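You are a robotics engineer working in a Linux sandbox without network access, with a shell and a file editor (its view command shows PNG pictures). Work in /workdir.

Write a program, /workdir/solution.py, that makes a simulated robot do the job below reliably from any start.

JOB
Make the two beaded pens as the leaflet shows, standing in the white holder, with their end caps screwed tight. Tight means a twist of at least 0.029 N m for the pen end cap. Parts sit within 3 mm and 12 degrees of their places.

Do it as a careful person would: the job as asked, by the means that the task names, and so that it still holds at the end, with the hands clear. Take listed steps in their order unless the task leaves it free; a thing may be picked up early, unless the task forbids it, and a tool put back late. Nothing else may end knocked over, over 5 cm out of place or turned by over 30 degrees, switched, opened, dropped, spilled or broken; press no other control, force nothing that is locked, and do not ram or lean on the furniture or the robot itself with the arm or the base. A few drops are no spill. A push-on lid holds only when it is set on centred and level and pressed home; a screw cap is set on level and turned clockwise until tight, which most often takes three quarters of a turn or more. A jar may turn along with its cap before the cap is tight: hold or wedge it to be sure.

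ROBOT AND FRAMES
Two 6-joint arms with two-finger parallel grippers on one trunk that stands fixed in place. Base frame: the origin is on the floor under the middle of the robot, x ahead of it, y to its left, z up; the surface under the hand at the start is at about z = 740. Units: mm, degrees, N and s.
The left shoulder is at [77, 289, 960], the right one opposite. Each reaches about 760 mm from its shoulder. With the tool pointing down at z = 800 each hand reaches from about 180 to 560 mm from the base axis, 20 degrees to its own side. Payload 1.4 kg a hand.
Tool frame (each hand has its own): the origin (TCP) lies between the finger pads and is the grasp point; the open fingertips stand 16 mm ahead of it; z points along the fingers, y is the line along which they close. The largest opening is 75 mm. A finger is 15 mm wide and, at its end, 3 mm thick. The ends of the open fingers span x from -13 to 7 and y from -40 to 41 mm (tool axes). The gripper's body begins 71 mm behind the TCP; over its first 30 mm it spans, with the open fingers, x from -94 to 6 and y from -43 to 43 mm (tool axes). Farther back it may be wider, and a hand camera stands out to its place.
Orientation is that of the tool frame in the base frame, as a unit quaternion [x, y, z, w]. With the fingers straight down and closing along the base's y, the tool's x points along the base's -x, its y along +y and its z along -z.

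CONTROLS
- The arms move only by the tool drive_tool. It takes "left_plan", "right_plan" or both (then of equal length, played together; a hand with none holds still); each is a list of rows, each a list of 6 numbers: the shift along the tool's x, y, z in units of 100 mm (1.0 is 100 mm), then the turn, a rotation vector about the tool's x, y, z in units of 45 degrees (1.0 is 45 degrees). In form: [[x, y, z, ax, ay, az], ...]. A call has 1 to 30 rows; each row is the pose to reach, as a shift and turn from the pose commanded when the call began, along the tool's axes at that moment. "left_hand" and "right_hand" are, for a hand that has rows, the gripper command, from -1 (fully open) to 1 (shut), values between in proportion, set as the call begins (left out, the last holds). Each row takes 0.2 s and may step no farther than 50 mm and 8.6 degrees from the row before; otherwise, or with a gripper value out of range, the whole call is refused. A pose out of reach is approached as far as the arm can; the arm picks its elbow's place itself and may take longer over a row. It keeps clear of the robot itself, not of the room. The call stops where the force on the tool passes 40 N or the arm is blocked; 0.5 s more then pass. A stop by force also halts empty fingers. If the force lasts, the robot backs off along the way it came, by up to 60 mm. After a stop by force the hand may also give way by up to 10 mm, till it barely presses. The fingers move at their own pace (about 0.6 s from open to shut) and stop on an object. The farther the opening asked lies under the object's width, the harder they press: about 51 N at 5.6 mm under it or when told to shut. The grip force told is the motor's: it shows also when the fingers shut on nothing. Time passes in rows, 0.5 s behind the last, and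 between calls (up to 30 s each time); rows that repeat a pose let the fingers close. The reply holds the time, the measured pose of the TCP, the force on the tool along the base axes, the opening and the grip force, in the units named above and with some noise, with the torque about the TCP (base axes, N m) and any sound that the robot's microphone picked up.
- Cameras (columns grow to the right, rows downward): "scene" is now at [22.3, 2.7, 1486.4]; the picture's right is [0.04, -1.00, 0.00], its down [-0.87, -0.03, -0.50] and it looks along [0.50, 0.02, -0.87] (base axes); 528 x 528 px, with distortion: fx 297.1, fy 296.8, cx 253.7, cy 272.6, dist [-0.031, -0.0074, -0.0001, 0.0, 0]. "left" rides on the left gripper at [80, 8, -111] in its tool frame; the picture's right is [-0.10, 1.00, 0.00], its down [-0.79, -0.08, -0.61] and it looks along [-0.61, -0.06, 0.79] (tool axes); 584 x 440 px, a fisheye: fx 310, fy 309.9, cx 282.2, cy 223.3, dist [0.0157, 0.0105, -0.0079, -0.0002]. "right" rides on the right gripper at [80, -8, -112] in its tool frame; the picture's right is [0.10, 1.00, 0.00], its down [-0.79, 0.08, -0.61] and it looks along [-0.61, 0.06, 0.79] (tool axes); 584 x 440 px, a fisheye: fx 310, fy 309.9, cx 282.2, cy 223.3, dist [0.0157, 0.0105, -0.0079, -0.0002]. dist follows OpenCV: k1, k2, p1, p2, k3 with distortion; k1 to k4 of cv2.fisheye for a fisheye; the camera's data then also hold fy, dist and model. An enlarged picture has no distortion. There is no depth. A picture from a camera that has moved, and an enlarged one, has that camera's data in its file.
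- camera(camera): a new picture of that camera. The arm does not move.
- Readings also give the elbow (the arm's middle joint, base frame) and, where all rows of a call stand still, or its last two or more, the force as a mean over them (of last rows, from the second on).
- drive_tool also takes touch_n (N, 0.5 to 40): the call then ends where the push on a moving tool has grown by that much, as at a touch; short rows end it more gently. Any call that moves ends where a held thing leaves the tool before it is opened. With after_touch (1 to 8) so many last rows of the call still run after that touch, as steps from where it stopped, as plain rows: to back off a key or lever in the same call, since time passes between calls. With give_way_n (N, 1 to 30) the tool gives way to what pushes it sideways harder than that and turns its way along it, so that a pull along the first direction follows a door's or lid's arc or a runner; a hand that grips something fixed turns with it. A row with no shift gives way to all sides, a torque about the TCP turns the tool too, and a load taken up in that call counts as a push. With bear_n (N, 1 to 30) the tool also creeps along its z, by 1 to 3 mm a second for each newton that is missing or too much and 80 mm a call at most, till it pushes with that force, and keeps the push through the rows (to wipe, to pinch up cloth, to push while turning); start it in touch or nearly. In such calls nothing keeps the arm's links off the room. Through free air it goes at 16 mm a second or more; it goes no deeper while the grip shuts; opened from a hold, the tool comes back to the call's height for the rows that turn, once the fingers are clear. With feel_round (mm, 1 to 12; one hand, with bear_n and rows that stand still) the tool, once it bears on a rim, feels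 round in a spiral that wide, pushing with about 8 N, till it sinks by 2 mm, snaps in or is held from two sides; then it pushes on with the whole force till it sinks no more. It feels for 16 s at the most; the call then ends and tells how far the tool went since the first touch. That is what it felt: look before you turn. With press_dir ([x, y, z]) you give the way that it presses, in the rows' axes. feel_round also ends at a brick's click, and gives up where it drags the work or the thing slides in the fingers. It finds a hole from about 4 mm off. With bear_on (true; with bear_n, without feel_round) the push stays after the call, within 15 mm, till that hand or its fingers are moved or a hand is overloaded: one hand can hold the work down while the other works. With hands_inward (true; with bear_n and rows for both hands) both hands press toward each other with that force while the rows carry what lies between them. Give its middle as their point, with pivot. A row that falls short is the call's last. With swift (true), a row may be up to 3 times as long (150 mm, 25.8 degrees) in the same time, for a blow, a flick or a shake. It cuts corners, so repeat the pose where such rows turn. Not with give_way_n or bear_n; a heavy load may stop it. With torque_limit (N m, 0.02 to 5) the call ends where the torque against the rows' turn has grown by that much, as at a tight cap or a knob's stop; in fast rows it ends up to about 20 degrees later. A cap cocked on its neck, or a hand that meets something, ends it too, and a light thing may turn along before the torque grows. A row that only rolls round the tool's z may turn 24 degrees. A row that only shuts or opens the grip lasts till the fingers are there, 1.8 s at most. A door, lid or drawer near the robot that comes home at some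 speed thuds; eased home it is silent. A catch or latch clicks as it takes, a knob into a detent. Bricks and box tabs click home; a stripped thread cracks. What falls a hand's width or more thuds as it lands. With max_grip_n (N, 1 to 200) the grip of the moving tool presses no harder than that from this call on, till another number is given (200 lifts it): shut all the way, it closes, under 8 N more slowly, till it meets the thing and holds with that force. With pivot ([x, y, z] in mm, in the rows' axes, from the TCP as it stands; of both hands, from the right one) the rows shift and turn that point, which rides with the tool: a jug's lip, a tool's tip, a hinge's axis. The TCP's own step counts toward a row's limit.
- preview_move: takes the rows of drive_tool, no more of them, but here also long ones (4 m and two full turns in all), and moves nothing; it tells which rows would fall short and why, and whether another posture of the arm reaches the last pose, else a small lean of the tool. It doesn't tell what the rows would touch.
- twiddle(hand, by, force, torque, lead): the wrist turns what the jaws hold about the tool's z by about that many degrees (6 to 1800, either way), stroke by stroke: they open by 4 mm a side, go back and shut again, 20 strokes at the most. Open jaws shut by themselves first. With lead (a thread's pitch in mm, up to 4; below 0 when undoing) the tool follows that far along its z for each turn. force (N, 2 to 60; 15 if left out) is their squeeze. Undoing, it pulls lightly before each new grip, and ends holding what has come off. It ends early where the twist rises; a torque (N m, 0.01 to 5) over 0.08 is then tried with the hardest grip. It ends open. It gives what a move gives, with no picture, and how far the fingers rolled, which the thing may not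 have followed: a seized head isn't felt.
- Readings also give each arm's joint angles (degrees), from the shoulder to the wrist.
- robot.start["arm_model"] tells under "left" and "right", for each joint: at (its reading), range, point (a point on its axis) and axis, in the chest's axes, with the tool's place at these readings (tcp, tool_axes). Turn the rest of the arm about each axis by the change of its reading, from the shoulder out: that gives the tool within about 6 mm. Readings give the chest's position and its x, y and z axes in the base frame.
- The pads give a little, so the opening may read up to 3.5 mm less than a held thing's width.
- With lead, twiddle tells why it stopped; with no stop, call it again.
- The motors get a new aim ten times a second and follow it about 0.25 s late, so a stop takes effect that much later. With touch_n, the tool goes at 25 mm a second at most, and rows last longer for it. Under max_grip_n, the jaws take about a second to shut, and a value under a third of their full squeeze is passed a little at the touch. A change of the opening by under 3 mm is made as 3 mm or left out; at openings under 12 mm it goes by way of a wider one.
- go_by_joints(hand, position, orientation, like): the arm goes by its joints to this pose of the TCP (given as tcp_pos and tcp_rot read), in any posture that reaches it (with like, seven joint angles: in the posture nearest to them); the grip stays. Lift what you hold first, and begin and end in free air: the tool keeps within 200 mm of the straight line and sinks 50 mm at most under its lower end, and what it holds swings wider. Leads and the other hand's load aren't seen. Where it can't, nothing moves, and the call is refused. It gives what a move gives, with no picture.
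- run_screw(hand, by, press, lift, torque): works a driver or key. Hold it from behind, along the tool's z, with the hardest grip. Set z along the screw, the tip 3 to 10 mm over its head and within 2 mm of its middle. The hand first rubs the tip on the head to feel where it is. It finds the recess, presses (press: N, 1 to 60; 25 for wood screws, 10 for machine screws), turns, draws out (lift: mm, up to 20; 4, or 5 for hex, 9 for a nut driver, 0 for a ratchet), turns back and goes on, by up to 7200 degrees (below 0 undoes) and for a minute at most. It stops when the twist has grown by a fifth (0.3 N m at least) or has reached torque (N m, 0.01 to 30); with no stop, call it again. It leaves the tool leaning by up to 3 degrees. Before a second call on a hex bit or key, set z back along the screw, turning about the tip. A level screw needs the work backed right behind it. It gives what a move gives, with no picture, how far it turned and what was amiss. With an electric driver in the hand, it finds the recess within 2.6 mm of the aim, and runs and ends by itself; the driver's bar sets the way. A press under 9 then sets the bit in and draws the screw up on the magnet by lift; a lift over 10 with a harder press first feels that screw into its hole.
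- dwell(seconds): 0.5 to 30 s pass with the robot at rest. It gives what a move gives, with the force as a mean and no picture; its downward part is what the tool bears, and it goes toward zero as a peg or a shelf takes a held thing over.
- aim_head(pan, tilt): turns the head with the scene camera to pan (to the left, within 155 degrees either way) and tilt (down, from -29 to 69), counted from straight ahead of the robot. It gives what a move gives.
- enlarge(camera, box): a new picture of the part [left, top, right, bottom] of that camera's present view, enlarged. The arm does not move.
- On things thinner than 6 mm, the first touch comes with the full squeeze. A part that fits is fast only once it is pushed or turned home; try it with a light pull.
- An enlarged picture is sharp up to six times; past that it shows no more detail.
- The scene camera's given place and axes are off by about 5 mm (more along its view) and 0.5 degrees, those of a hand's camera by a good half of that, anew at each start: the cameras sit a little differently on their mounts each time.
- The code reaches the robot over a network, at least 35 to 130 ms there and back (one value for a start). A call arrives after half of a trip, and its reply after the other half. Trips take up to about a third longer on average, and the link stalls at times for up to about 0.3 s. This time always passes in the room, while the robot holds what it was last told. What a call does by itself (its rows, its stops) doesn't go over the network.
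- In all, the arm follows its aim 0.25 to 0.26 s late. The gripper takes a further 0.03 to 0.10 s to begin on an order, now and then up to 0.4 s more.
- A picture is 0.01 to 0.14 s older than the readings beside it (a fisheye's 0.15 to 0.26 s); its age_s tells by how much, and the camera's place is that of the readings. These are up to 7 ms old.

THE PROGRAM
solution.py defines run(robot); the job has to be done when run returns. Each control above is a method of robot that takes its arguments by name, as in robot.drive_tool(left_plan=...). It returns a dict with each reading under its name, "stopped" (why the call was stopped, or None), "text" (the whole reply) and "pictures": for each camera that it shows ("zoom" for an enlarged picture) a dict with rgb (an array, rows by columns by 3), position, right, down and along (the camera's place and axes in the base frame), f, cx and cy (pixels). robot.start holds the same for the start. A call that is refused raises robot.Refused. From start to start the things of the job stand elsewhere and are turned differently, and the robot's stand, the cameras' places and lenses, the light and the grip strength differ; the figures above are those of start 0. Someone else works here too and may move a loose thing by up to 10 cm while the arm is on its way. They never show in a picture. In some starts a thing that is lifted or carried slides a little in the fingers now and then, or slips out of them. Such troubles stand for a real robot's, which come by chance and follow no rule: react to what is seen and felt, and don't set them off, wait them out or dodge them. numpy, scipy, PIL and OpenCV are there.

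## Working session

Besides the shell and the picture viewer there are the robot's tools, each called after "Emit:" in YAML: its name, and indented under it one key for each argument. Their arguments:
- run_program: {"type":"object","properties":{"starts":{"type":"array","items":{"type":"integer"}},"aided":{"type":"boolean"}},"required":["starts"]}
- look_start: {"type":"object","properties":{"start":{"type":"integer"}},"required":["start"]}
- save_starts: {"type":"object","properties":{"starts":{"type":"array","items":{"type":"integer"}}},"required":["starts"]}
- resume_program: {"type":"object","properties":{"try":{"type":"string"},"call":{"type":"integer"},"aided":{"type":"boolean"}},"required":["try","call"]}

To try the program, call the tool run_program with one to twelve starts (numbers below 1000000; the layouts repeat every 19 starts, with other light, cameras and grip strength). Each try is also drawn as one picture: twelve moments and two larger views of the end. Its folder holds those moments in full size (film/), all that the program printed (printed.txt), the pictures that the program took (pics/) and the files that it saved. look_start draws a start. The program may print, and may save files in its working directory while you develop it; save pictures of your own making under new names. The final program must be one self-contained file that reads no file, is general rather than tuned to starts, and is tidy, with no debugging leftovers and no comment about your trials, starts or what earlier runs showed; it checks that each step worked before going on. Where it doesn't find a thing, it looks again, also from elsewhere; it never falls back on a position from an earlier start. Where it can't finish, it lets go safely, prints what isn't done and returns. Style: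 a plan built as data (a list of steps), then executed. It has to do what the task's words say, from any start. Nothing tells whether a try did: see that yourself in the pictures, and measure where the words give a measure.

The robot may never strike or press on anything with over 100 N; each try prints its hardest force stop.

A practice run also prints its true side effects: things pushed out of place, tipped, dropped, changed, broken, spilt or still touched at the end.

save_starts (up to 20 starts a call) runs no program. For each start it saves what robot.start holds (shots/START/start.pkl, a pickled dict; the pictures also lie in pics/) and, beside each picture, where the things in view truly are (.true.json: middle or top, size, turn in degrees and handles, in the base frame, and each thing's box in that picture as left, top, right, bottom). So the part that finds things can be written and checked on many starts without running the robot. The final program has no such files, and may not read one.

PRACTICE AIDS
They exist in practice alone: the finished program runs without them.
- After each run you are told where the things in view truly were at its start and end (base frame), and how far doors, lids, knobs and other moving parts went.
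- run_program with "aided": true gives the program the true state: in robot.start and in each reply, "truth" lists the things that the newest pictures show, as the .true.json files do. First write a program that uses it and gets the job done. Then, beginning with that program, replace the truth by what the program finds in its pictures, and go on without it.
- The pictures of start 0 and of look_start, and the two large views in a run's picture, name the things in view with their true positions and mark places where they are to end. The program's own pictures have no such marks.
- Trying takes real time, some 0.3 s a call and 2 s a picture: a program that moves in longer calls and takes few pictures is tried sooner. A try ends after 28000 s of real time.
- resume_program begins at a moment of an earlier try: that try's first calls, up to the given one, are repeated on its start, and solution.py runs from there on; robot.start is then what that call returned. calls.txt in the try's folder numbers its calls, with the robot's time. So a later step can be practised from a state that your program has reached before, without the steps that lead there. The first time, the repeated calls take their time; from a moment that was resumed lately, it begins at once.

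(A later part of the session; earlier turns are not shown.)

```bash
cd /workdir; cat src/p3_vision.py src/p4_belief.py
```

```text
# ---------------------------------------------------------------- pictures

HUES = {  # paint: hue, its spread, least saturation
    "wood": (37, 16, 0.12), "pink": (333, 22, 0.18), "teal": (175, 17, 0.35),
    "purple": (277, 24, 0.3), "blue": (216, 18, 0.33), "green": (135, 28, 0.3),
    "yellow": (52, 10, 0.52), "orange": (14, 12, 0.55), "red": (0, 13, 0.55),
}


def sample(image, px):
    """The image's values at pixel places of shape (rows, columns, 2)."""
    return cv2.remap(image, np.float32(px), None, cv2.INTER_LINEAR, borderMode=cv2.BORDER_REPLICATE)


class View:
    """A picture with its lens. Points are given in the camera's axes."""

    def __init__(self, camera, picture):
        self.camera = camera
        self.rgb = np.float32(picture["rgb"]) / 255
        self.size = np.array(self.rgb.shape[1::-1])
        axes = np.c_[picture["right"], picture["down"], picture["along"]]
        self.read_pose = frame(picture["position"], Rotation.from_matrix(axes).as_matrix())
        self.focal = np.array([picture["f"], picture.get("fy", picture["f"])])
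        self.centre = np.array([picture["cx"], picture["cy"]])
        self.lens, self.dist = picture.get("model"), picture.get("dist")
        self.hsv = cv2.cvtColor(cv2.GaussianBlur(self.rgb, (0, 0), 0.7), cv2.COLOR_RGB2HSV)
        self.maps = {}

    def pixels(self, points):
        r = np.hypot(points[..., 0], points[..., 1]) + 1e-9
        angle, k = np.arctan2(r, points[..., 2]), self.dist
        if self.lens == "fisheye":
            q = np.minimum(angle, 1.3) ** 2
            bent = angle * (1 + q * (k[0] + q * (k[1] + q * (k[2] + q * k[3]))))
        else:
            bent = np.tan(np.minimum(angle, 1.5))
            if self.lens:
                q = np.minimum(bent, 1.6) ** 2
                bent = bent * (1 + q * (k[0] + q * k[1]))
        return self.centre + self.focal * points[..., :2] * (bent / r)[..., None]

    def shows(self, px, border=4):
        return ((px > border) & (px < self.size - 1 - border)).all(-1)

    def likeness(self, paint):
        """How much each pixel looks like the paint, 0 to 1; all colours for a plain outline."""
        if paint not in self.maps:
            hue, sat, val = np.moveaxis(self.hsv, 2, 0)
            if paint in HUES:
                middle, spread, least = HUES[paint]
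                like = (np.clip(2 - 1.5 * np.abs(wrap(hue - middle)) / spread, 0, 1)
                        * np.clip((sat - least) / 0.14 + 0.3, 0, 1) * np.clip(val / 0.08 - 0.7, 0, 1))
                if paint == "wood":
                    like = like * np.clip(1.6 * val - 0.2, 0, 2)
            elif paint == "white":
                like = np.clip(2.2 * self.rgb.min(2) - 0.4, 0, 2)
            elif paint == "dark":
                like = np.clip(1.3 - 2.6 * self.rgb.min(2), -1, 2)
            elif paint == "black":
                like = np.clip(1.5 - 4 * val, 0, 1)
            else:
                like = self.rgb
            self.maps[paint] = np.float32(like)
        return self.maps[paint]

    def contrast(self, paint, px, normals, width):
        """How much outlines at these places look like the paint's edge, up to 1."""
        key = (paint, width)
        if key not in self.maps:
            self.maps[key] = cv2.GaussianBlur(self.likeness(paint), (0, 0), width * 0.6)
        step = sample(self.maps[key], px - width * normals) - sample(self.maps[key], px + width * normals)
        if step.ndim == 3:
            return 0.7 * np.tanh(np.abs(step).sum(2) / 0.35) * self.shows(px, 0)
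        return np.tanh(1.5 * step) * self.shows(px, 0)

    def edges(self, paint, px, normals, reach):
        """For each outline point, how far out the picture's edge lies, and how clear it is."""
        offsets = np.arange(-reach - 2, reach + 2.1, 0.5)
        across = px[:, None] + offsets[None, :, None] * normals[:, None]
        sideways = (normals[:, ::-1] * [1, -1])[:, None]

        def slope(image):
            strip = np.mean([sample(image, across + s * sideways) for s in (-1.5, 0, 1.5)], axis=0)
            return 2 * gaussian_filter1d(strip, 1.8, axis=1, order=1, mode="nearest")

        steep = np.linalg.norm(slope(self.rgb), axis=2)
        merit = np.sqrt(steep)
        if self.likeness(paint).ndim == 2:
            merit = merit * (0.3 + np.clip(-8 * slope(self.likeness(paint)), -0.25, 0.7))
        peak = (steep >= np.roll(steep, 1, 1)) & (steep >= np.roll(steep, -1, 1)) & (np.abs(offsets) <= reach)
        merit = merit * peak * np.exp(-0.5 * (offsets / reach) ** 2)
        row, k = np.arange(len(px)), np.clip(merit.argmax(1), 1, len(offsets) - 2)
        before, top, after = steep[row, k - 1], steep[row, k], steep[row, k + 1]
        shift = np.clip(0.5 * (before - after) / np.minimum(before - 2 * top + after, -1e-9), -1, 1)
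        return offsets[k] + 0.5 * shift, np.clip((merit[row, k] - 0.04) / 0.1, 0, 1)


class Outline:
    """The part of a model's outline that a view should show."""

    def __init__(self, view, pose, solids, screens):
        """pose: the model in the camera's axes; screens: what may hide it, in the camera's axes."""
        self.view = view
        eye = inverse(pose)[:3, 3]
        points, outward, paints = [np.zeros((0, 3))], [np.zeros((0, 3))], []
        for solid in (s for s in solids if s.paint):
            mm_per_px = np.linalg.norm(solid.middle - eye) / view.focal[0]
            rim, out = solid.rim(eye, max(2 * mm_per_px, solid.radius ** 0.7 / 5))
            keep = view.shows(view.pixels(carry(pose, rim)))
            for other in solids:
                if other is not solid:
                    keep &= ~other.covers(eye, rim, -0.1, behind=other.paint == solid.paint)
            points.append(rim[keep])
            outward.append(out[keep])
            paints += [solid.paint] * keep.sum()
        points, outward = np.vstack(points), np.vstack(outward)
        keep = np.ones(len(points), bool)
        for solid in screens:
            keep &= ~solid.covers(np.zeros(3), carry(pose, points), 0.6)
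        self.points, self.outward = points[keep], outward[keep]
        paints = np.array(paints)[keep]
        self.groups = [(paint, paints == paint) for paint in np.unique(paints)]

    def trace(self, pose):
        """Its pixels, their outward normals and how they move with the model's pose."""
        def pixels(points):
            return self.view.pixels(carry(pose, points))

        px = pixels(self.points)
        along = np.cross(self.outward, self.points - inverse(pose)[:3, 3])
        normals = unit(pixels(self.points + 0.05 * unit(along)) - px)[:, ::-1] * [1, -1]
        normals *= np.sign(((pixels(self.points + 0.05 * self.outward) - px) * normals).sum(1))[:, None]
        moves = [(pixels(carry(twist(0.02 * e), self.points)) - px) / 0.02 for e in np.eye(6)]
        return px, normals, np.stack(moves, axis=2)


def search(outline, pose, root, rng):
    """The deviation from the expected pose, within root's spread, that suits the picture best."""
    view, best, spread = outline.view, np.zeros((1, 6)), 1.4
    for count in (2400, 1200, 900, 600, 600, 600, 600):
        px, normals, moves = outline.trace(pose @ twist(root @ best[0]))
        moves = moves @ root
        scatter = spread * np.sqrt((np.einsum("nij,ni->nj", moves, normals) ** 2).sum(1).mean())
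        width = next((w for w in (12, 8, 5, 3, 2) if w < scatter / 3.5), 1.4)
        guesses = best[rng.integers(len(best), size=count)] + spread * rng.standard_normal((count, 6))
        guesses[:len(best)] = best
        score = np.zeros(count)
        for paint, members in outline.groups:
            every = np.flatnonzero(members)[::1 + len(px) // 110]
            places = px[every] + ((guesses - best[0]) @ moves[every].reshape(-1, 6).T).reshape(count, -1, 2)
            score += view.contrast(paint, places, normals[every], width).mean(1) * members.mean()
        best = guesses[np.argsort(0.004 * (guesses ** 2).sum(1) - score)[:24]]
        if scatter < 1.5:
            break
        spread *= 0.45
    return root @ best[0]


def register(view, pose, cov, solids, screens, rng):
    """Fit a model to a view, from an expected pose in the camera's axes and its covariance.

    Returns the deviation, the information that the view adds, and the share of the outline found.
    """
    delta = np.zeros(6)
    for reach in (None, 4.0, 2.5, 2.0):
        outline = Outline(view, pose @ twist(delta), solids, screens)
        if len(outline.points) < 10:
            return delta, np.zeros((6, 6)), 0.0
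        if reach is None:
            delta = search(outline, pose, np.linalg.cholesky(cov), rng)
            continue
        px, normals, moves = outline.trace(pose @ twist(delta))
        moves = np.einsum("nij,ni->nj", moves, normals)
        gaps, clear = np.zeros(len(px)), np.zeros(len(px))
        px_per_mm = view.focal[0] / np.linalg.norm(carry(pose, outline.points), axis=1).mean()
        slack = 0.5 + 0.1 * px_per_mm
        for paint, members in outline.groups:
            gaps[members], clear[members] = view.edges(paint, px[members], normals[members], reach * max(1, slack))
        swell = np.array([members * (0.25 + 0.07 * px_per_mm) for _, members in outline.groups]).T
        step, misfit = np.zeros(6), gaps / slack
        for _ in range(6):
            weight = np.diag(clear / (1 + misfit ** 2) / slack ** 2 * 2 / np.sqrt(len(px)))
            bias = np.linalg.solve(np.eye(swell.shape[1]) + swell.T @ weight @ swell, swell.T @ weight)
            weight = weight - weight @ swell @ bias  # each paint's outline may be a little too wide or narrow
            info = moves.T @ weight @ moves
            step = np.linalg.solve(np.eye(6) + cov @ info, cov @ (moves.T @ weight @ gaps) - delta)
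            misfit = gaps - moves @ step
            misfit = (misfit - swell @ bias @ misfit) / slack
        delta = untwist(twist(delta) @ twist(step))
    return delta, info, np.mean((np.abs(misfit) < 1.5) * np.minimum(1, 2 * clear))


# ---------------------------------------------------------------- where everything is

SHOULDERS = {"left": np.array([60.0, 300.0]), "right": np.array([60.0, -300.0])}
OTHER = {"left": "right", "right": "left"}
JOINTS = [0, 1, 3, 4, 5, 6]  # the entries of the joint readings that belong to real joints
PLAY = np.array([1.2, 1.2, 1.2, 0.6, 0.6, 0.6])  # of a tool's pose, beyond its joints' zero errors
ON_TABLE = (6, 6, 0.02, 0.02, 0.02, 2)
ON_PIN = (0.25, 0.25, 0.1, 0.5, 0.5, 2)
NUDGE = (0.9, 0.9, 0.9, 0.3, 0.3, 0.3)


def joint_angles(hand, pose):
    """The six joint angles for a tool pose, or None where it is out of reach."""
    side = 1 if hand == "left" else -1
    wrist = carry(pose, (-44, 0, -166.3))
    reach = wrist[:2] - SHOULDERS[hand]
    m = turn(z=-heading(reach)) @ pose[:3, :3] @ stance(0, 0).T
    pitch, lean, roll = np.arctan2(m[0, 2], m[2, 2]), np.arcsin(-m[1, 2]), np.arctan2(m[1, 0], m[1, 1])
    out, up = np.hypot(*reach) + 74 * np.sin(pitch) - 20, wrist[2] + 74 * np.cos(pitch) - 960
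    upper, fore = 264.0, np.hypot(245, 60)
    cosine = (out ** 2 + up ** 2 - upper ** 2 - fore ** 2) / (2 * upper * fore)
    if abs(cosine) > 1:
        return None
    bend = np.arccos(cosine)
    shoulder = np.arctan2(out, up) - np.arctan2(fore * np.sin(bend), upper + fore * cosine)
    elbow = bend + np.arctan2(60, 245)
    angles = np.degrees([shoulder, elbow, np.pi + pitch - shoulder - elbow, np.pi / 2 + side * lean, side * roll])
    return np.r_[-side * heading(reach), angles]


@dataclass
class Thing:
    parent: str | None
    seat: np.ndarray  # its pose in its parent's axes, before correction
    solids: list


class World:
    """A Kalman filter over the poses of things and cameras and over the arms' errors."""

    def __init__(self, start):
        self.state, self.cov, self.slots = np.zeros(0), np.zeros((0, 0)), {}
        self.things, self.read_pose, self.axes, self.opening = {}, {}, {}, {}
        self.arm_model = start["arm_model"]
        self.chest = np.array(start["chest position"])
        self.rng = np.random.default_rng(0)
        for hand in SHOULDERS:
            self.reset(hand + " joints", (1.2, 1.0, 1.0, 2.0, 2.2, 5.0), (0, -0.8, 1.0, 0, 0, 0))
            self.reset(hand, PLAY)
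        self.take_readings(start)
        for camera in ("scene", "left", "right"):
            pose = View(camera, start["pictures"][camera]).read_pose
            if camera == "scene":
                self.put("scene camera", None, pose, (4, 4, 7, 0.45, 0.45, 0.45), [])
            else:
                mount = inverse(self.read_pose[camera]) @ pose
                self.put(camera + " camera", camera, mount, (2.5, 2.5, 4, 0.3, 0.3, 0.3), [])

    def reset(self, key, sigma, mean=0.0):
        if key not in self.slots:
            self.slots[key] = len(self.state) + np.arange(6)
            self.state, self.cov = np.r_[self.state, np.zeros(6)], np.pad(self.cov, (0, 6))
        self.loosen(key, sigma, keep=0)
        self.state[self.slots[key]] = mean

    def loosen(self, key, sigma, keep=1.0):
        """Admit that this pose may have changed by about sigma."""
        slot = self.slots[key]
        self.state[slot] *= keep
        self.cov[slot] *= keep
        self.cov[:, slot] *= keep
        self.cov[slot, slot] += np.square(sigma)

    def put(self, name, parent, seat, sigma, solids=None):
        self.things[name] = Thing(parent, seat, self.things[name].solids if solids is None else solids)
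        self.reset(name, sigma)

    def hand_over(self, name, parent, sigma):
        """The thing stays where it is and from now on goes with that parent."""
        self.put(name, parent, inverse(self.pose(parent)) @ self.pose(name), sigma)

    def take_readings(self, reply):
        for hand in SHOULDERS:
            rot = Rotation.from_quat(reply[hand + "_tcp_rot"]).as_matrix()
            self.take_pose(hand, frame(reply[hand + "_tcp_pos"], rot))
            self.opening[hand] = reply[hand + "_gripper_width"]
            self.axes[hand] = self.joint_axes(hand, np.take(reply[hand + "_joint angles"], JOINTS))

    def take_pose(self, hand, pose):
        if hand in self.read_pose:
            step = untwist(inverse(self.read_pose[hand]) @ pose)
            keep = np.exp(-np.linalg.norm(step[:3]) / 80 - np.linalg.norm(step[3:]) / 30)
            self.loosen(hand, PLAY * np.sqrt(1 - keep ** 2), keep)
        self.read_pose[hand] = pose

    def joint_axes(self, hand, angles):
        """A point and the direction of each joint's axis at these readings."""
        model, link, axes = self.arm_model[hand], np.eye(4), []
        for k, angle in zip(JOINTS, angles):
            point, axis = self.chest + model["point"][k], unit(np.array(model["axis"][k]))
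            axes.append((carry(link, point), link[:3, :3] @ axis))
            link = link @ swivel(point, axis * (angle - model["at"][k]))
        return axes

    def actual(self, hand, read_pose, axes, state):
        pose = read_pose
        for (point, axis), error in list(zip(axes, state[self.slots[hand + " joints"]]))[::-1]:
            pose = swivel(point, axis * error) @ pose
        return pose @ twist(state[self.slots[hand]])

    def reading_for(self, hand, target):
        """What the arm will read when its tool is truly at the target."""
        pose = target @ inverse(self.pose(hand)) @ self.read_pose[hand]
        for _ in range(3):
            angles = joint_angles(hand, pose)
            if angles is not None:
                pose = target @ inverse(self.actual(hand, pose, self.joint_axes(hand, angles), self.state)) @ pose
        return pose

    def pose(self, name, state=None):
        state = self.state if state is None else state
        if name in SHOULDERS:
            return self.actual(name, self.read_pose[name], self.axes[name], state)
        thing = self.things[name]
        pose = self.pose(thing.parent, state) @ thing.seat if thing.parent else thing.seat
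        return pose @ twist(state[self.slots[name]])

    def point(self, name, local=(0, 0, 0)):
        return carry(self.pose(name), local)

    def lineage(self, name):
        if name in SHOULDERS:
            return [name, name + " joints"]
        return [name] + self.lineage(self.things[name].parent) if name else []

    def relation(self, camera, name, state):
        """A thing's pose in a camera's axes, and how that changes with the state."""
        def relative(values):
            return inverse(self.pose(camera, values)) @ self.pose(name, values)

        pose, gain = relative(state), np.zeros((6, len(state)))
        back = inverse(pose)
        for key in set(self.lineage(camera)) ^ set(self.lineage(name)):
            for k in self.slots[key]:
                nudged = state.copy()
                nudged[k] += 0.01
                change = back @ relative(nudged)
                gain[:, k] = np.r_[change[:3, 3], np.degrees([change[2, 1], change[0, 2], change[1, 0]])] / 0.01
        return pose, gain

    def solids(self, name):
        return fingers(self.opening[name], "black") if name in SHOULDERS else self.things[name].solids

    def bodies(self, names, base):
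        """The solids of these things, in the axes of another."""
        back = inverse(self.pose(base))
        return [solid.placed(place) for name in names for place in [back @ self.pose(name)]
                for solid in self.solids(name)]

    def fit(self, view, name, least=0.45, whole=False):
        """Find a thing in a view near where it is expected, and learn from it. Tells if it is there.

        With whole, all that it bears is fitted with it as one piece.
        """
        camera, everything = view.camera + " camera", [*self.things, *SHOULDERS]
        names = [other for other in everything if other == name or whole and name in self.lineage(other)]
        pose, gain = self.relation(camera, name, self.state)
        wide = 1.5 * gain @ self.cov @ gain.T + np.diag(np.square(NUDGE))
        delta, info, found = register(view, pose, wide, self.bodies(names, name),
                                      self.bodies([n for n in everything if n not in names], camera), self.rng)
        if found < least:
            return False
        evidence = (pose @ twist(delta), info, np.linalg.solve(wide, delta))
        state, cov, surprise = self.weigh(camera, name, *evidence)
        if surprise > 25:
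            for key in set(self.lineage(camera)) ^ set(self.lineage(name)):
                if key in SHOULDERS or key == name:
                    self.loosen(key, NUDGE)
            state, cov, _ = self.weigh(camera, name, *evidence)
        self.state, self.cov = state, cov
        return True

    def weigh(self, camera, name, seen, info, pull):
        """The state and covariance after seeing a thing at a pose, and how unlikely that was."""
        state = self.state
        for _ in range(3):
            pose, gain = self.relation(camera, name, state)
            spread = self.cov @ gain.T
            cov = gain @ spread
            miss = untwist(inverse(seen) @ pose) + gain @ (self.state - state)
            step = np.linalg.solve(np.eye(6) + info @ cov, pull - info @ miss)
            state = self.state + spread @ step
        miss = miss + cov @ step
        left = self.cov - spread @ np.linalg.solve(np.eye(6) + info @ cov, info) @ spread.T
        return state, (left + left.T) / 2, step @ cov @ step + miss @ info @ miss

    def furnish(self, name, pose):
        """Enter a board, the rest or the holder at a pose, with all that it bears at the start."""
        solids = BOARD if name in BOARDS else REST if name == "rest" else HOLDER
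        self.put(name, None, pose, ON_TABLE, solids)
        for part, pin in zip(BOARDS.get(name, []), PINS):
            self.put(part, name, frame((*pin, SEAT)), ON_PIN, PARTS[part].solids)
        if name == "rest":
            for part, seat in PENS_AT_REST.items():
                self.put(part, name, seat, (0.2, 0.5, 1.5, 0.4, 0.2, 0.01), pen(part.split()[0]))
```

```bash
cd /workdir; cat src/p5_motion.py src/p6_postures.py src/p8_skills.py
```

```text
# ---------------------------------------------------------------- moving the arms

JOINT_RANGE = np.array([(-148, 173), (-88, 118), (30, 175), (-88, 88), (2, 178), (-118, 118)])
HAND_BALLS = np.array(  # x, y, z, radius in the tool's axes: body, motor, wrist, camera and strut
    [(x, y, -86, 17) for x in (-79, -55, -31, -7) for y in (-30, 0, 30)]
    + [(-44, 0, -122, 36), (-44, 0, -166, 44), (80, 0, -115, 24), (52, 0, -115, 12), (30, 0, -115, 12),
       (8, 0, -115, 12)] + [(x, y, -71, 0) for x in (-94, 8) for y in range(-43, 44, 17)])
FINGER_POINTS = np.array([(x, y, z) for z in np.r_[16:-15:-5, -22:-72:-9]
                          for x0, x1, thick in [[np.interp(-z, -np.array(FINGER)[:, 0], np.array(FINGER)[:, k])
                                                 for k in (1, 2, 3)]]
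                          for x in np.linspace(x0, x1, 4) for y in (0, thick)])


class Trouble(Exception):
    """A step did not work out."""


def joint_margin(hand, pose):
    angles = joint_angles(hand, pose)
    return -90 if angles is None else min((angles - JOINT_RANGE[:, 0]).min(), (JOINT_RANGE[:, 1] - angles).min())


def parked(hand):
    yaw = 8 if hand == "left" else -8
    return frame((*SHOULDERS[hand] + turn(z=yaw)[:2, 0] * 300, 1070), stance(yaw, 40))


def shifted(pose, by):
    return frame(pose[:3, 3] + by, pose[:3, :3])


def through(stops, step, turn_step, eased=False):
    """Poses on the straight ways from stop to stop; eased ways start and end slowly."""
    poses = []
    for start, end in zip(stops, stops[1:]):
        rotation, way = untwist(inverse(start) @ end)[3:], end[:3, 3] - start[:3, 3]
        count = int(max(np.linalg.norm(way) / step, np.linalg.norm(rotation) / turn_step) * (1 + 0.6 * eased)) + 1
        shares = np.arange(1, count + 1) / count
        poses += [frame(start[:3, 3] + way * k, start[:3, :3] @ turn(*rotation * k))
                  for k in (np.sin(shares * np.pi / 2) ** 2 if eased else shares)]
    return poses


def arm_balls(world, hand, pose, opening):
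    """Balls (x, y, z, radius) that stand for the hand, the wrist and the forearm."""
    pad = FINGER_POINTS + [0, opening / 2, 0]
    balls = np.r_[HAND_BALLS, np.pad(np.r_[pad, pad * [1, -1, 1]], ((0, 0), (0, 1)))]
    balls[:, :3] = carry(pose, balls[:, :3])
    angles = joint_angles(hand, pose)
    if angles is None:
        return balls
    axes = world.joint_axes(hand, angles)
    return np.r_[balls, np.c_[np.linspace(axes[2][0], axes[3][0], 6), np.full(6, 46)]]


class Room:
    """What one arm has to keep clear of, as things stand now."""

    def __init__(self, world, hand, ignore=(), other=None):
        """other: the other hand's pose and opening, if they are to be different; if ignored, it is parked."""
        self.world, self.hand, mate = world, hand, OTHER[hand]
        pose, opening = other or ((parked(mate), 75) if mate in ignore else (world.pose(mate), world.opening[mate]))
        self.other = arm_balls(world, mate, pose, opening)
        self.other = self.other[self.other[:, 3] > 0]
        self.mate = [solid.placed(pose) for solid in fingers(round(opening))]
        self.load, self.bodies = np.zeros((0, 3)), []
        for name, thing in world.things.items():
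            if name in ignore or not thing.solids:
                continue
            if hand in world.lineage(name):
                place = inverse(world.pose(hand)) @ world.pose(name)
                self.load = np.vstack([self.load] + [carry(place, s.points[::1 + len(s.points) // 12])
                                                     for s in thing.solids])
            else:
                self.bodies += [solid.placed(place) for place in [world.pose(name)] for solid in thing.solids]

    def clearance(self, poses, opening, enough=30.0):
        """The least gap at these tool poses. Bulky parts count as nearer than they are."""
        balls = np.vstack([np.r_[arm_balls(self.world, self.hand, pose, opening),
                                 np.pad(carry(pose, self.load), ((0, 0), (0, 1)))] for pose in poses])
        centres, radii = balls[:, :3], balls[:, 3] + 5 * (balls[:, 3] > 0)
        gap = min(enough, (centres[:, 2] - radii).min() - TABLE,
                  (cdist(centres, self.other[:, :3]) - radii[:, None] - 1.2 * self.other[:, 3]).min())
        for solid in self.bodies + self.mate:
            near = np.linalg.norm(centres - solid.middle, axis=1) - radii < solid.radius + gap
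            if near.any():
                gap = min(gap, (solid.distance(centres[near]) - radii[near]).min())
        return gap


class Rig:
    """The robot's controls, in terms of true poses."""

    def __init__(self, robot):
        self.robot, self.world, self.reply = robot, World(robot.start), robot.start
        self.lenses = {hand: View(hand, robot.start["pictures"][hand]) for hand in SHOULDERS}
        self.aim = dict(self.world.read_pose)  # the poses last commanded, as the arms would read them

    def play(self, hand, poses, **options):
        """Drive through poses, given as the arm reads them. Tells if it got through without a stop."""
        for first in range(0, len(poses), 22):
            back, batch = inverse(self.aim[hand]), poses[first:first + 22]
            rows = [untwist(back @ pose) / np.repeat([100, 45], 3) for pose in batch]
            self.reply = self.robot.drive_tool(**{hand + "_plan": np.array(rows).tolist()}, **options)
            self.world.take_readings(self.reply)
            self.aim[hand] = self.world.read_pose[hand] if self.reply["stopped"] else batch[-1]
            if self.reply["stopped"]:
                return False
        return True

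    def move(self, hand, *targets, step=45, turn_step=7, **options):
        """Go straight from target to target and come to rest."""
        stops = [self.aim[hand]] + [self.world.reading_for(hand, target) for target in targets]
        if not self.play(hand, through(stops, step, turn_step, eased=True) + stops[-1:] * 2, **options):
            raise Trouble("the %s arm met something" % hand)

    def creep(self, hand, miss, axes, within, step=2.5, tries=12):
        """Shift by small steps until miss() is within bounds along the axes. Tells if it got there.

        The joints stick and slip, so the way is made up anew after each step. The last axis is that
        of the approach, along which a step is at most so long.
        """
        for _ in range(tries):
            left = miss() @ axes
            if (np.abs(left) < within).all():
                return True
            left[:2] *= 0.8 * (np.abs(left[:2]) > 0.4 * np.array(within[:2]))
            left[2] = np.clip(left[2], -step, step) * (abs(left[2]) > 0.7 * within[2])
            if not self.play(hand, [shifted(self.aim[hand], axes @ left)] * 3):
                raise Trouble("the %s arm met something" % hand)
        return False

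    def grip(self, hand, opening, force=200):
        """Set the fingers; tells the opening at which they came to rest."""
        self.play(hand, [self.aim[hand]] * (7 if opening == 0 else 2), max_grip_n=force,
                  **{hand + "_hand": 1 - 2 * opening / 75})
        return self.world.opening[hand]

    def travel(self, hand, target, ignore=()):
        """Go to the target by the shortest of some ways that keeps clear of everything."""
        start, room, opening = self.world.pose(hand), Room(self.world, hand, ignore), self.world.opening[hand]
        wanted = min(20, 0.8 * room.clearance([start, target], opening))

        def aloft(pose, height, back):
            inward = unit(np.r_[SHOULDERS[hand] - pose[:2, 3], 0])
            return shifted(pose, max(0, height - pose[2, 3]) * UP + back * inward)

        def length(stops):
            return sum(np.linalg.norm(b[:3, 3] - a[:3, 3]) + 10 for a, b in zip(stops, stops[1:]))

        ways = [[start, target]] + [[start, aloft(start, height, leave), aloft(target, height, come), target]
                                    for height in (810, 850, 890, 930, 970, 1020)
                                    for leave in (0, 60, 130) for come in (0, 60, 130)]
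        best = (-np.inf, None)
        for stops in sorted(ways, key=length):
            poses = through(stops, 14, 5)
            if min(joint_margin(hand, pose) for pose in poses) > -3:
                gap = room.clearance(poses, opening)
                near_ends = [pose for pose in poses if min(np.linalg.norm(pose[:3, 3] - end[:3, 3])
                                                           for end in (start, target)) > 50]
                gap = min(gap - wanted, room.clearance(near_ends, opening) - 18 if near_ends else 0)
                best = max(best, (gap, stops), key=lambda way: way[0])
                if gap >= 0:
                    break
        if best[0] < -max(wanted, 8):
            raise Trouble("no free way for the %s arm" % hand)
        self.move(hand, *best[1][1:])
        lag = untwist(inverse(self.aim[hand]) @ self.world.read_pose[hand])
        self.aim[hand] = self.aim[hand] @ twist(lag * (0.3 if np.linalg.norm(lag) < 8 else 1))  # allow for sag

    def picture(self, camera, points=None, margin=10.0):
        """A new picture; with points, one enlarged to show them with a margin in mm."""
        world = self.world
        if points is None:
            view = View(camera, self.robot.camera(camera=camera)["pictures"][camera])
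        else:
            whole = self.lenses[camera]
            local = carry(inverse(world.pose(camera + " camera")), points)
            px = whole.pixels(local)
            half = np.ptp(px, axis=0).max() / 2 + margin * whole.focal[0] / np.linalg.norm(local, axis=1).min()
            half = np.clip(half, 45, 200)
            middle = np.clip((px.min(0) + px.max(0)) / 2, half, whole.size - half)
            box = [int(edge) for edge in np.r_[middle - half, middle + half]]
            view = View(camera, self.robot.enlarge(camera=camera, box=box)["pictures"]["zoom"])
        if camera in SHOULDERS:
            world.take_pose(camera, view.read_pose @ inverse(world.things[camera + " camera"].seat))
        return view


# ---------------------------------------------------------------- choosing postures

GRASP = np.array([1.5, 0.0, 11.0])  # where a thing sits between the pads, in the tool's axes
PEN_HOLD = 122.0                    # where the rod is taken, from the pen's tip
BARREL_HOLD = 57.0                  # where the barrel is held against turning
CAP_HOLD = 154.5                    # where the cap is taken on its thread
STROKE_OPENING = 26.0


def tool_at(point, rot):
    return frame(point - rot @ GRASP, rot)


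def backed(pose, by):
    """The tool pose drawn back along its fingers."""
    return pose @ frame((0, 0, -by))


def bearing(hand, point):
    return heading(point[:2] - SHOULDERS[hand])


def strain(hand, *poses):
    """A cost for coming near the joints' limits."""
    margin = min(joint_margin(hand, pose) for pose in poses)
    return np.inf if margin < 0 else max(0, 18 - margin) ** 2 / 8


def crowding(gap, wanted):
    """A cost for coming nearer to something than wanted."""
    return 100 * max(0, 1 - gap / wanted) ** 2 + 1000 * (gap < 0)


def cheapest(options, further_cost, what=None):
    """From (cost, option) pairs, the one that costs least with its further cost; what, if named, must be had."""
    best = (900, None)
    for cost, option in sorted(options, key=lambda pair: pair[0]):
        if cost >= best[0]:
            break
        best = min(best, (cost + further_cost(option), option), key=lambda pair: pair[0])
    if what and best[1] is None:
        raise Trouble("no posture for " + what)
    return best


def vantage(world, hand, points, distance, slope, way=None, worker=None, subject=()):
    """A tool pose from which the hand's camera sees the points well.

    It looks down by about slope; way holds the headings it should rather look along; worker is the
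    other hand's pose and opening at that time; subject names things that don't count as in the way.
    """
    middle, room = np.mean(points, axis=0), Room(world, hand, other=worker)
    mount = world.things[hand + " camera"].seat[:3, 3]
    screens = Room(world, hand, ignore=[n for n in world.things if n in subject or OTHER[hand] in world.lineage(n)])
    options = []
    for aside, tilt, scale, above in itertools.product(range(-90, 91, 10), range(0, 81, 10), (1, 1.2, 1.5, 1.9),
                                                       (17, 27)):
        yaw = bearing(hand, middle) + aside
        rot = stance(yaw, tilt)
        eye = middle - distance * scale * rot @ turn(y=-above) @ UP
        pose = frame(eye - rot @ mount, rot)
        off = np.abs(wrap(yaw - np.array(way))).min() if way else aside / 3
        cost = (off / 9) ** 2 + ((90 - tilt - above - slope) / 9) ** 2 + 25 * (scale - 1) + (above > 20)
        if cost < 80:
            options.append((cost + strain(hand, pose), pose))

    def further_cost(pose):
        eye = carry(pose, mount)
        hidden = np.any([solid.covers(eye, np.array(points), 6) for solid in screens.bodies], axis=0).mean()
        sight = np.linspace(eye, middle, 20)
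        return (crowding(room.clearance([pose], 75), 25) + 150 * hidden
                + crowding((cdist(sight, room.other[:, :3]) - room.other[:, 3]).min(), 20))

    return cheapest(options, further_cost, "a look")[1]


def pen_grasp(world, hand, name, hole):
    """How to take a lying pen by its rod: the cost, the tool's orientation, and that over the hole."""
    pose, room = world.pose(name), Room(world, hand, ignore=[name, OTHER[hand]])
    point, axis = carry(pose, PEN_HOLD * UP), pose[:3, 2]
    options = []
    for back, lean, aside in itertools.product((10, 20, 30), range(-35, 36, 7), range(-30, 31, 10)):
        take = turn(*axis * lean) @ stance(heading(axis), -back)
        put = stance(bearing(hand, hole) + aside, 90 - back)
        poses = [tool_at(point, take), backed(tool_at(point, take), 45), tool_at(hole + (PEN_HOLD + 20) * UP, put),
                 tool_at(hole + (PEN_HOLD - 35) * UP, put)]
        options.append((((back - 20) / 5) ** 2 + (lean / 12) ** 2 + (aside / 12) ** 2 + strain(hand, *poses),
                        (take, put, poses)))
    cost, (take, put, _) = cheapest(options, lambda option: crowding(room.clearance(option[2], 24), 8), "the " + name)
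    return cost, take, put


def part_grasp(world, hand, name, top):
    """How to take an upright part: the tool's orientation there, and that over the rod's top."""
    part, pose, room = PARTS[name], world.pose(name), Room(world, hand, ignore=[name, OTHER[hand]])
    point, opening = carry(pose, part.hold * UP), part.width + 12
    yaws = np.array(part.flats or range(0, 360, 10)) + heading(pose[:2, 0])
    mount = world.things[hand + " camera"].seat[:3, 3]
    screens = Room(world, hand, ignore=[name] + [n for n in world.things if world.point(n)[2] > point[2] + 10])

    def blind(tool, bodies, points):
        return np.any([solid.covers(carry(tool, mount), points, 3) for solid in bodies], axis=0).mean()

    def taking(tilt):
        def further_cost(tool):
            return (crowding(room.clearance([tool, backed(tool, 30)], opening), 4)
                    + 20 * blind(tool, screens.bodies, point + np.outer((-5, 5), UP)))

        tools = [tool_at(point, stance(yaw, tilt)) for yaw in yaws]
        return cheapest([((wrap(yaw - bearing(hand, point)) / 30) ** 2 + strain(hand, tool, shifted(tool, 25 * UP)), tool)
                         for yaw, tool in zip(yaws, tools)], further_cost)

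    def putting(tilt):
        def further_cost(tool):
            return (crowding(room.clearance([shifted(tool, 10 * UP), backed(tool, 50)], opening), 9)
                    + 30 * blind(tool, [s for s in room.bodies if np.linalg.norm((s.middle - top)[:2]) > 20],
                                 top + np.outer((-30, -15, 0, 15), UP)))

        tools = {aside: tool_at(top + part.hold * UP, stance(bearing(hand, top) + aside, tilt))
                 for aside in range(-40, 41, 10)}
        return cheapest([((aside / 20) ** 2 + strain(hand, shifted(tool, 20 * UP), shifted(tool, -20 * UP)), tool)
                         for aside, tool in tools.items()], further_cost)

    tilt = cheapest([(((tilt - 33) / 7) ** 2, tilt) for tilt in range(24, 58, 3)],
                    lambda tilt: taking(tilt)[0] + putting(tilt)[0], "the " + name)[1]
    return taking(tilt)[1][:3, :3], putting(tilt)[1][:3, :3]


def screwing_postures(world, name):
    """Which hand holds the pen's barrel and how; the other's tilt, and its first and last heading in a stroke."""
    barrel, cap = world.point(name, BARREL_HOLD * UP), world.point(name, CAP_HOLD * UP)
    stack = [other for other in world.things if name in world.lineage(other)]
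    asides, options = np.arange(-80, 81, 10), []
    for holder in SHOULDERS:
        room = Room(world, holder, ignore=[OTHER[holder]] + stack[:-1])
        for aside, tilt in itertools.product(asides, range(58, 77, 3)):
            tool = tool_at(barrel, stance(bearing(holder, barrel) + aside, tilt))
            cost = (aside / 40) ** 2 + strain(holder, tool)
            if cost < 60:
                options.append((cost + crowding(room.clearance([tool, backed(tool, 40)], 26), 12), (holder, tool)))

    def strokes(option):
        turner = OTHER[option[0]]
        room = Room(world, turner, ignore=stack, other=(option[1], 12))
        yaws, choices = bearing(turner, cap) + asides, []
        for tilt in range(26, 67, 8):
            tools = [tool_at(cap, stance(yaw, tilt)) for yaw in yaws]
            costs = [strain(turner, tool) for tool in tools]
            costs = [cost if cost > 60 else cost + crowding(room.clearance([tool], STROKE_OPENING), 14)
                     for cost, tool in zip(costs, tools)]
            choices += [(max(costs[k:k + n + 1]) + (8 - n) ** 2 + ((tilt - 34) / 10) ** 2
                         + (asides[k] + 5 * n) ** 2 / 900, (tilt, yaws[k + n], yaws[k]))
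                        for n in range(3, 9) for k in range(len(yaws) - n)]
        return min(choices)

    holder, tool = cheapest(options, lambda option: strokes(option)[0], "screwing the cap of the " + name)[1]
    return holder, tool[:3, :3], *strokes((holder, tool))[1]


# ---------------------------------------------------------------- skills

FURNITURE = ["left board", "right board", "rest", "holder"]


class Maker(Rig):
    """The steps of the job."""

    def look(self, camera, names, points=None, margin=10.0):
        """Take a picture and fit these things in it. Tells for each whether it was found."""
        view = self.picture(camera, points, margin)
        return [self.world.fit(view, name, whole=name in FURNITURE) for name in names]

    def park(self, hand):
        self.travel(hand, parked(hand))

    def survey(self, hand, name):
        world = self.world
        self.travel(hand, vantage(world, hand, [world.point(name, 20 * UP)], 250, 60, subject=list(world.things)))
        self.look(hand, [hand, name])

    def hole(self, name):
        """The mouth of the hole for this pen, in the holder's axes: the pink pen stands to the left."""
        holes = sorted(((x, 0, HOLDER_TOP) for x in HOLES), key=lambda hole: -self.world.point("holder", hole)[1])
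        return np.array(self.holes.setdefault(name, holes[name != "pink pen"]))

    def close_in(self, hand, name, local, rot, near):
        """Bring the open fingers round a point of a thing, checking by eye."""
        world = self.world

        def miss():
            return world.point(name, local) - world.point(hand, GRASP)

        self.move(hand, backed(tool_at(world.point(name, local), rot), 7), step=12)
        for _ in range(4):
            self.look(hand, [name], [world.point(name, local)], near)
            if (np.abs(miss() @ rot) < (1.3, 0.7, 1.3)).all():
                return
            self.creep(hand, miss, rot, (0.9, 0.45, 0.9))

    def take_pen(self, name):
        world, hand = self.world, "left"
        _, take, self.put = pen_grasp(world, hand, name, world.point("holder", self.hole(name)))
        self.grip(hand, 24)
        self.travel(hand, backed(tool_at(world.point(name, PEN_HOLD * UP), take), 45))
        self.look(hand, [hand, "rest", name])
        self.close_in(hand, name, PEN_HOLD * UP, take, 55)
        self.grip(hand, 0, 25)
        world.hand_over(name, hand, (1, 1, 1, 2, 2, 0.01))
        self.move(hand, shifted(world.pose(hand), 35 * UP), step=12)
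        self.look(hand, [name], [world.point(name, z * UP) for z in (40, 140)])

    def upright(self, hand, name, foot, rot):
        """The tool pose, near this orientation, at which the held thing stands upright on a point."""
        held = inverse(self.world.pose(hand)) @ self.world.pose(name)
        rot = aligning(rot @ held[:3, 2], UP) @ rot
        return frame(foot - rot @ held[:3, 3], rot)

    def stand_pen(self, name):
        world, hand, watcher = self.world, "left", "right"

        def over_hole(height):
            return self.upright(hand, name, world.point("holder", self.hole(name)) + height * UP, self.put)

        def span(*heights):
            return [world.point("holder", self.hole(name)) + z * UP for z in heights]

        self.travel(hand, over_hole(20))
        yaw = heading(self.put[:, 2])
        self.travel(watcher, vantage(world, watcher, span(0, 40, 80), 260, 25, (yaw - 80, yaw + 80), subject=["holder"]))
        self.look(watcher, ["holder"])
        self.look(hand, [name])
        for height in (10, 4, 4, 4):
            world.loosen(name, (0.5, 0.5, 0.3, 0.5, 0.5, 0))
            self.look(watcher, ["holder", name], span(-10, 130))
            self.look(hand, [name], [world.point(name, z * UP) for z in (40, 140)])
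            off = carry(inverse(world.pose("holder")), [world.point(name, z * UP) for z in (0, 100)]) - self.hole(name)
            if np.abs(off[0, :2]).max() < 1.0 and np.abs(off[1, :2] - off[0, :2]).max() < 1.5:
                break
            self.move(hand, over_hole(height), step=4)
        self.creep(hand, lambda: span(-21)[0] - world.point(name), np.eye(3), (0.8, 0.8, 3), step=7)
        self.grip(hand, 30)
        world.put(name, "holder", frame((*self.hole(name)[:2], HOLE_FLOOR)), (0.2, 0.2, 0.3, 0.8, 0.8, 0.01))
        self.look(watcher, ["holder", name], span(-10, 130))
        self.move(hand, backed(world.pose(hand), 50))

    def take_part(self, hand, name, pen_name):
        world, part = self.world, PARTS[name]
        self.park(OTHER[hand])
        take, self.put = part_grasp(world, hand, name, world.point(pen_name, ROD_TOP * UP))
        self.grip(hand, part.width + 12)
        self.travel(hand, shifted(backed(tool_at(world.point(name, part.hold * UP), take), 35), 10 * UP))
        self.look(hand, [hand, world.things[name].parent])
        self.close_in(hand, name, part.hold * UP, take, 30)
        self.grip(hand, 0, 15)
        self.look(hand, [name], [world.point(name, part.hold * UP)], 20)
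        world.hand_over(name, hand, (0.7, 0.7, 0.7, 2, 2, 4))
        self.move(hand, shifted(world.pose(hand), 25 * UP), step=5)
        self.look(hand, [name], [world.point(name, part.hold * UP)], 20)

    def line_up(self, hand, name, pen_name):
        """Bring the held part over the rod's top, with the other hand's camera watching from the side."""
        world, watcher, part = self.world, OTHER[hand], PARTS[name]

        def span(*heights):
            return [world.point(pen_name, (ROD_TOP + z) * UP) for z in heights]

        def miss(height):
            return span(height)[0] - world.point(name)

        over = self.upright(hand, name, span(14)[0], self.put)
        yaw = heading(self.put[:, 2])
        self.travel(watcher, vantage(world, watcher, span(-40, -20, 0, 10), 225, 15, (yaw - 75, yaw + 75),
                                     (over, part.width), [pen_name, *self.threaded(pen_name)]))
        self.travel(hand, over)
        world.loosen(pen_name, (0, 0, 0, 0.5, 0.5, 0))
        for camera in (watcher, hand):
            self.look(camera, [pen_name, name], span(-110, 30))
        for height in (6, 3, 3, 3):
            self.creep(hand, lambda: miss(height), np.eye(3), (0.5, 0.5, 1.5), step=3)
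            for camera in (watcher, hand):
                self.look(camera, [pen_name, name], span(-20, 20))
            if height == 3 and np.linalg.norm(miss(0)[:2]) < 0.7:
                return miss

    def threaded(self, pen_name):
        return [name for name, thing in self.world.things.items() if thing.parent == pen_name]

    def thread(self, hand, name, pen_name):
        world, watcher = self.world, OTHER[hand]
        miss = self.line_up(hand, name, pen_name)
        self.creep(hand, lambda: miss(-4), np.eye(3), (1, 1, 1.5), step=2)
        self.look(watcher, [pen_name, name], [world.point(pen_name, z * UP) for z in (130, 170)])
        self.creep(hand, lambda: miss(-18), np.eye(3), (1.5, 1.5, 2.5), step=5)
        self.look(watcher, [pen_name, name], [world.point(pen_name, z * UP) for z in (120, 160)])
        self.grip(hand, PARTS[name].width + 20)
        height = BARREL_TOP + sum(PARTS[below].height for below in self.threaded(pen_name))
        spin = heading((inverse(world.pose(pen_name)) @ world.pose(name))[:2, 0])
        world.put(name, pen_name, frame(height * UP, turn(z=spin)), (0.4, 0.4, 0.4, 2, 2, 15))
        self.move(hand, backed(world.pose(hand), 50))
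        self.look(watcher, [pen_name, name], [world.point(pen_name, z * UP) for z in (60, 155)])
```

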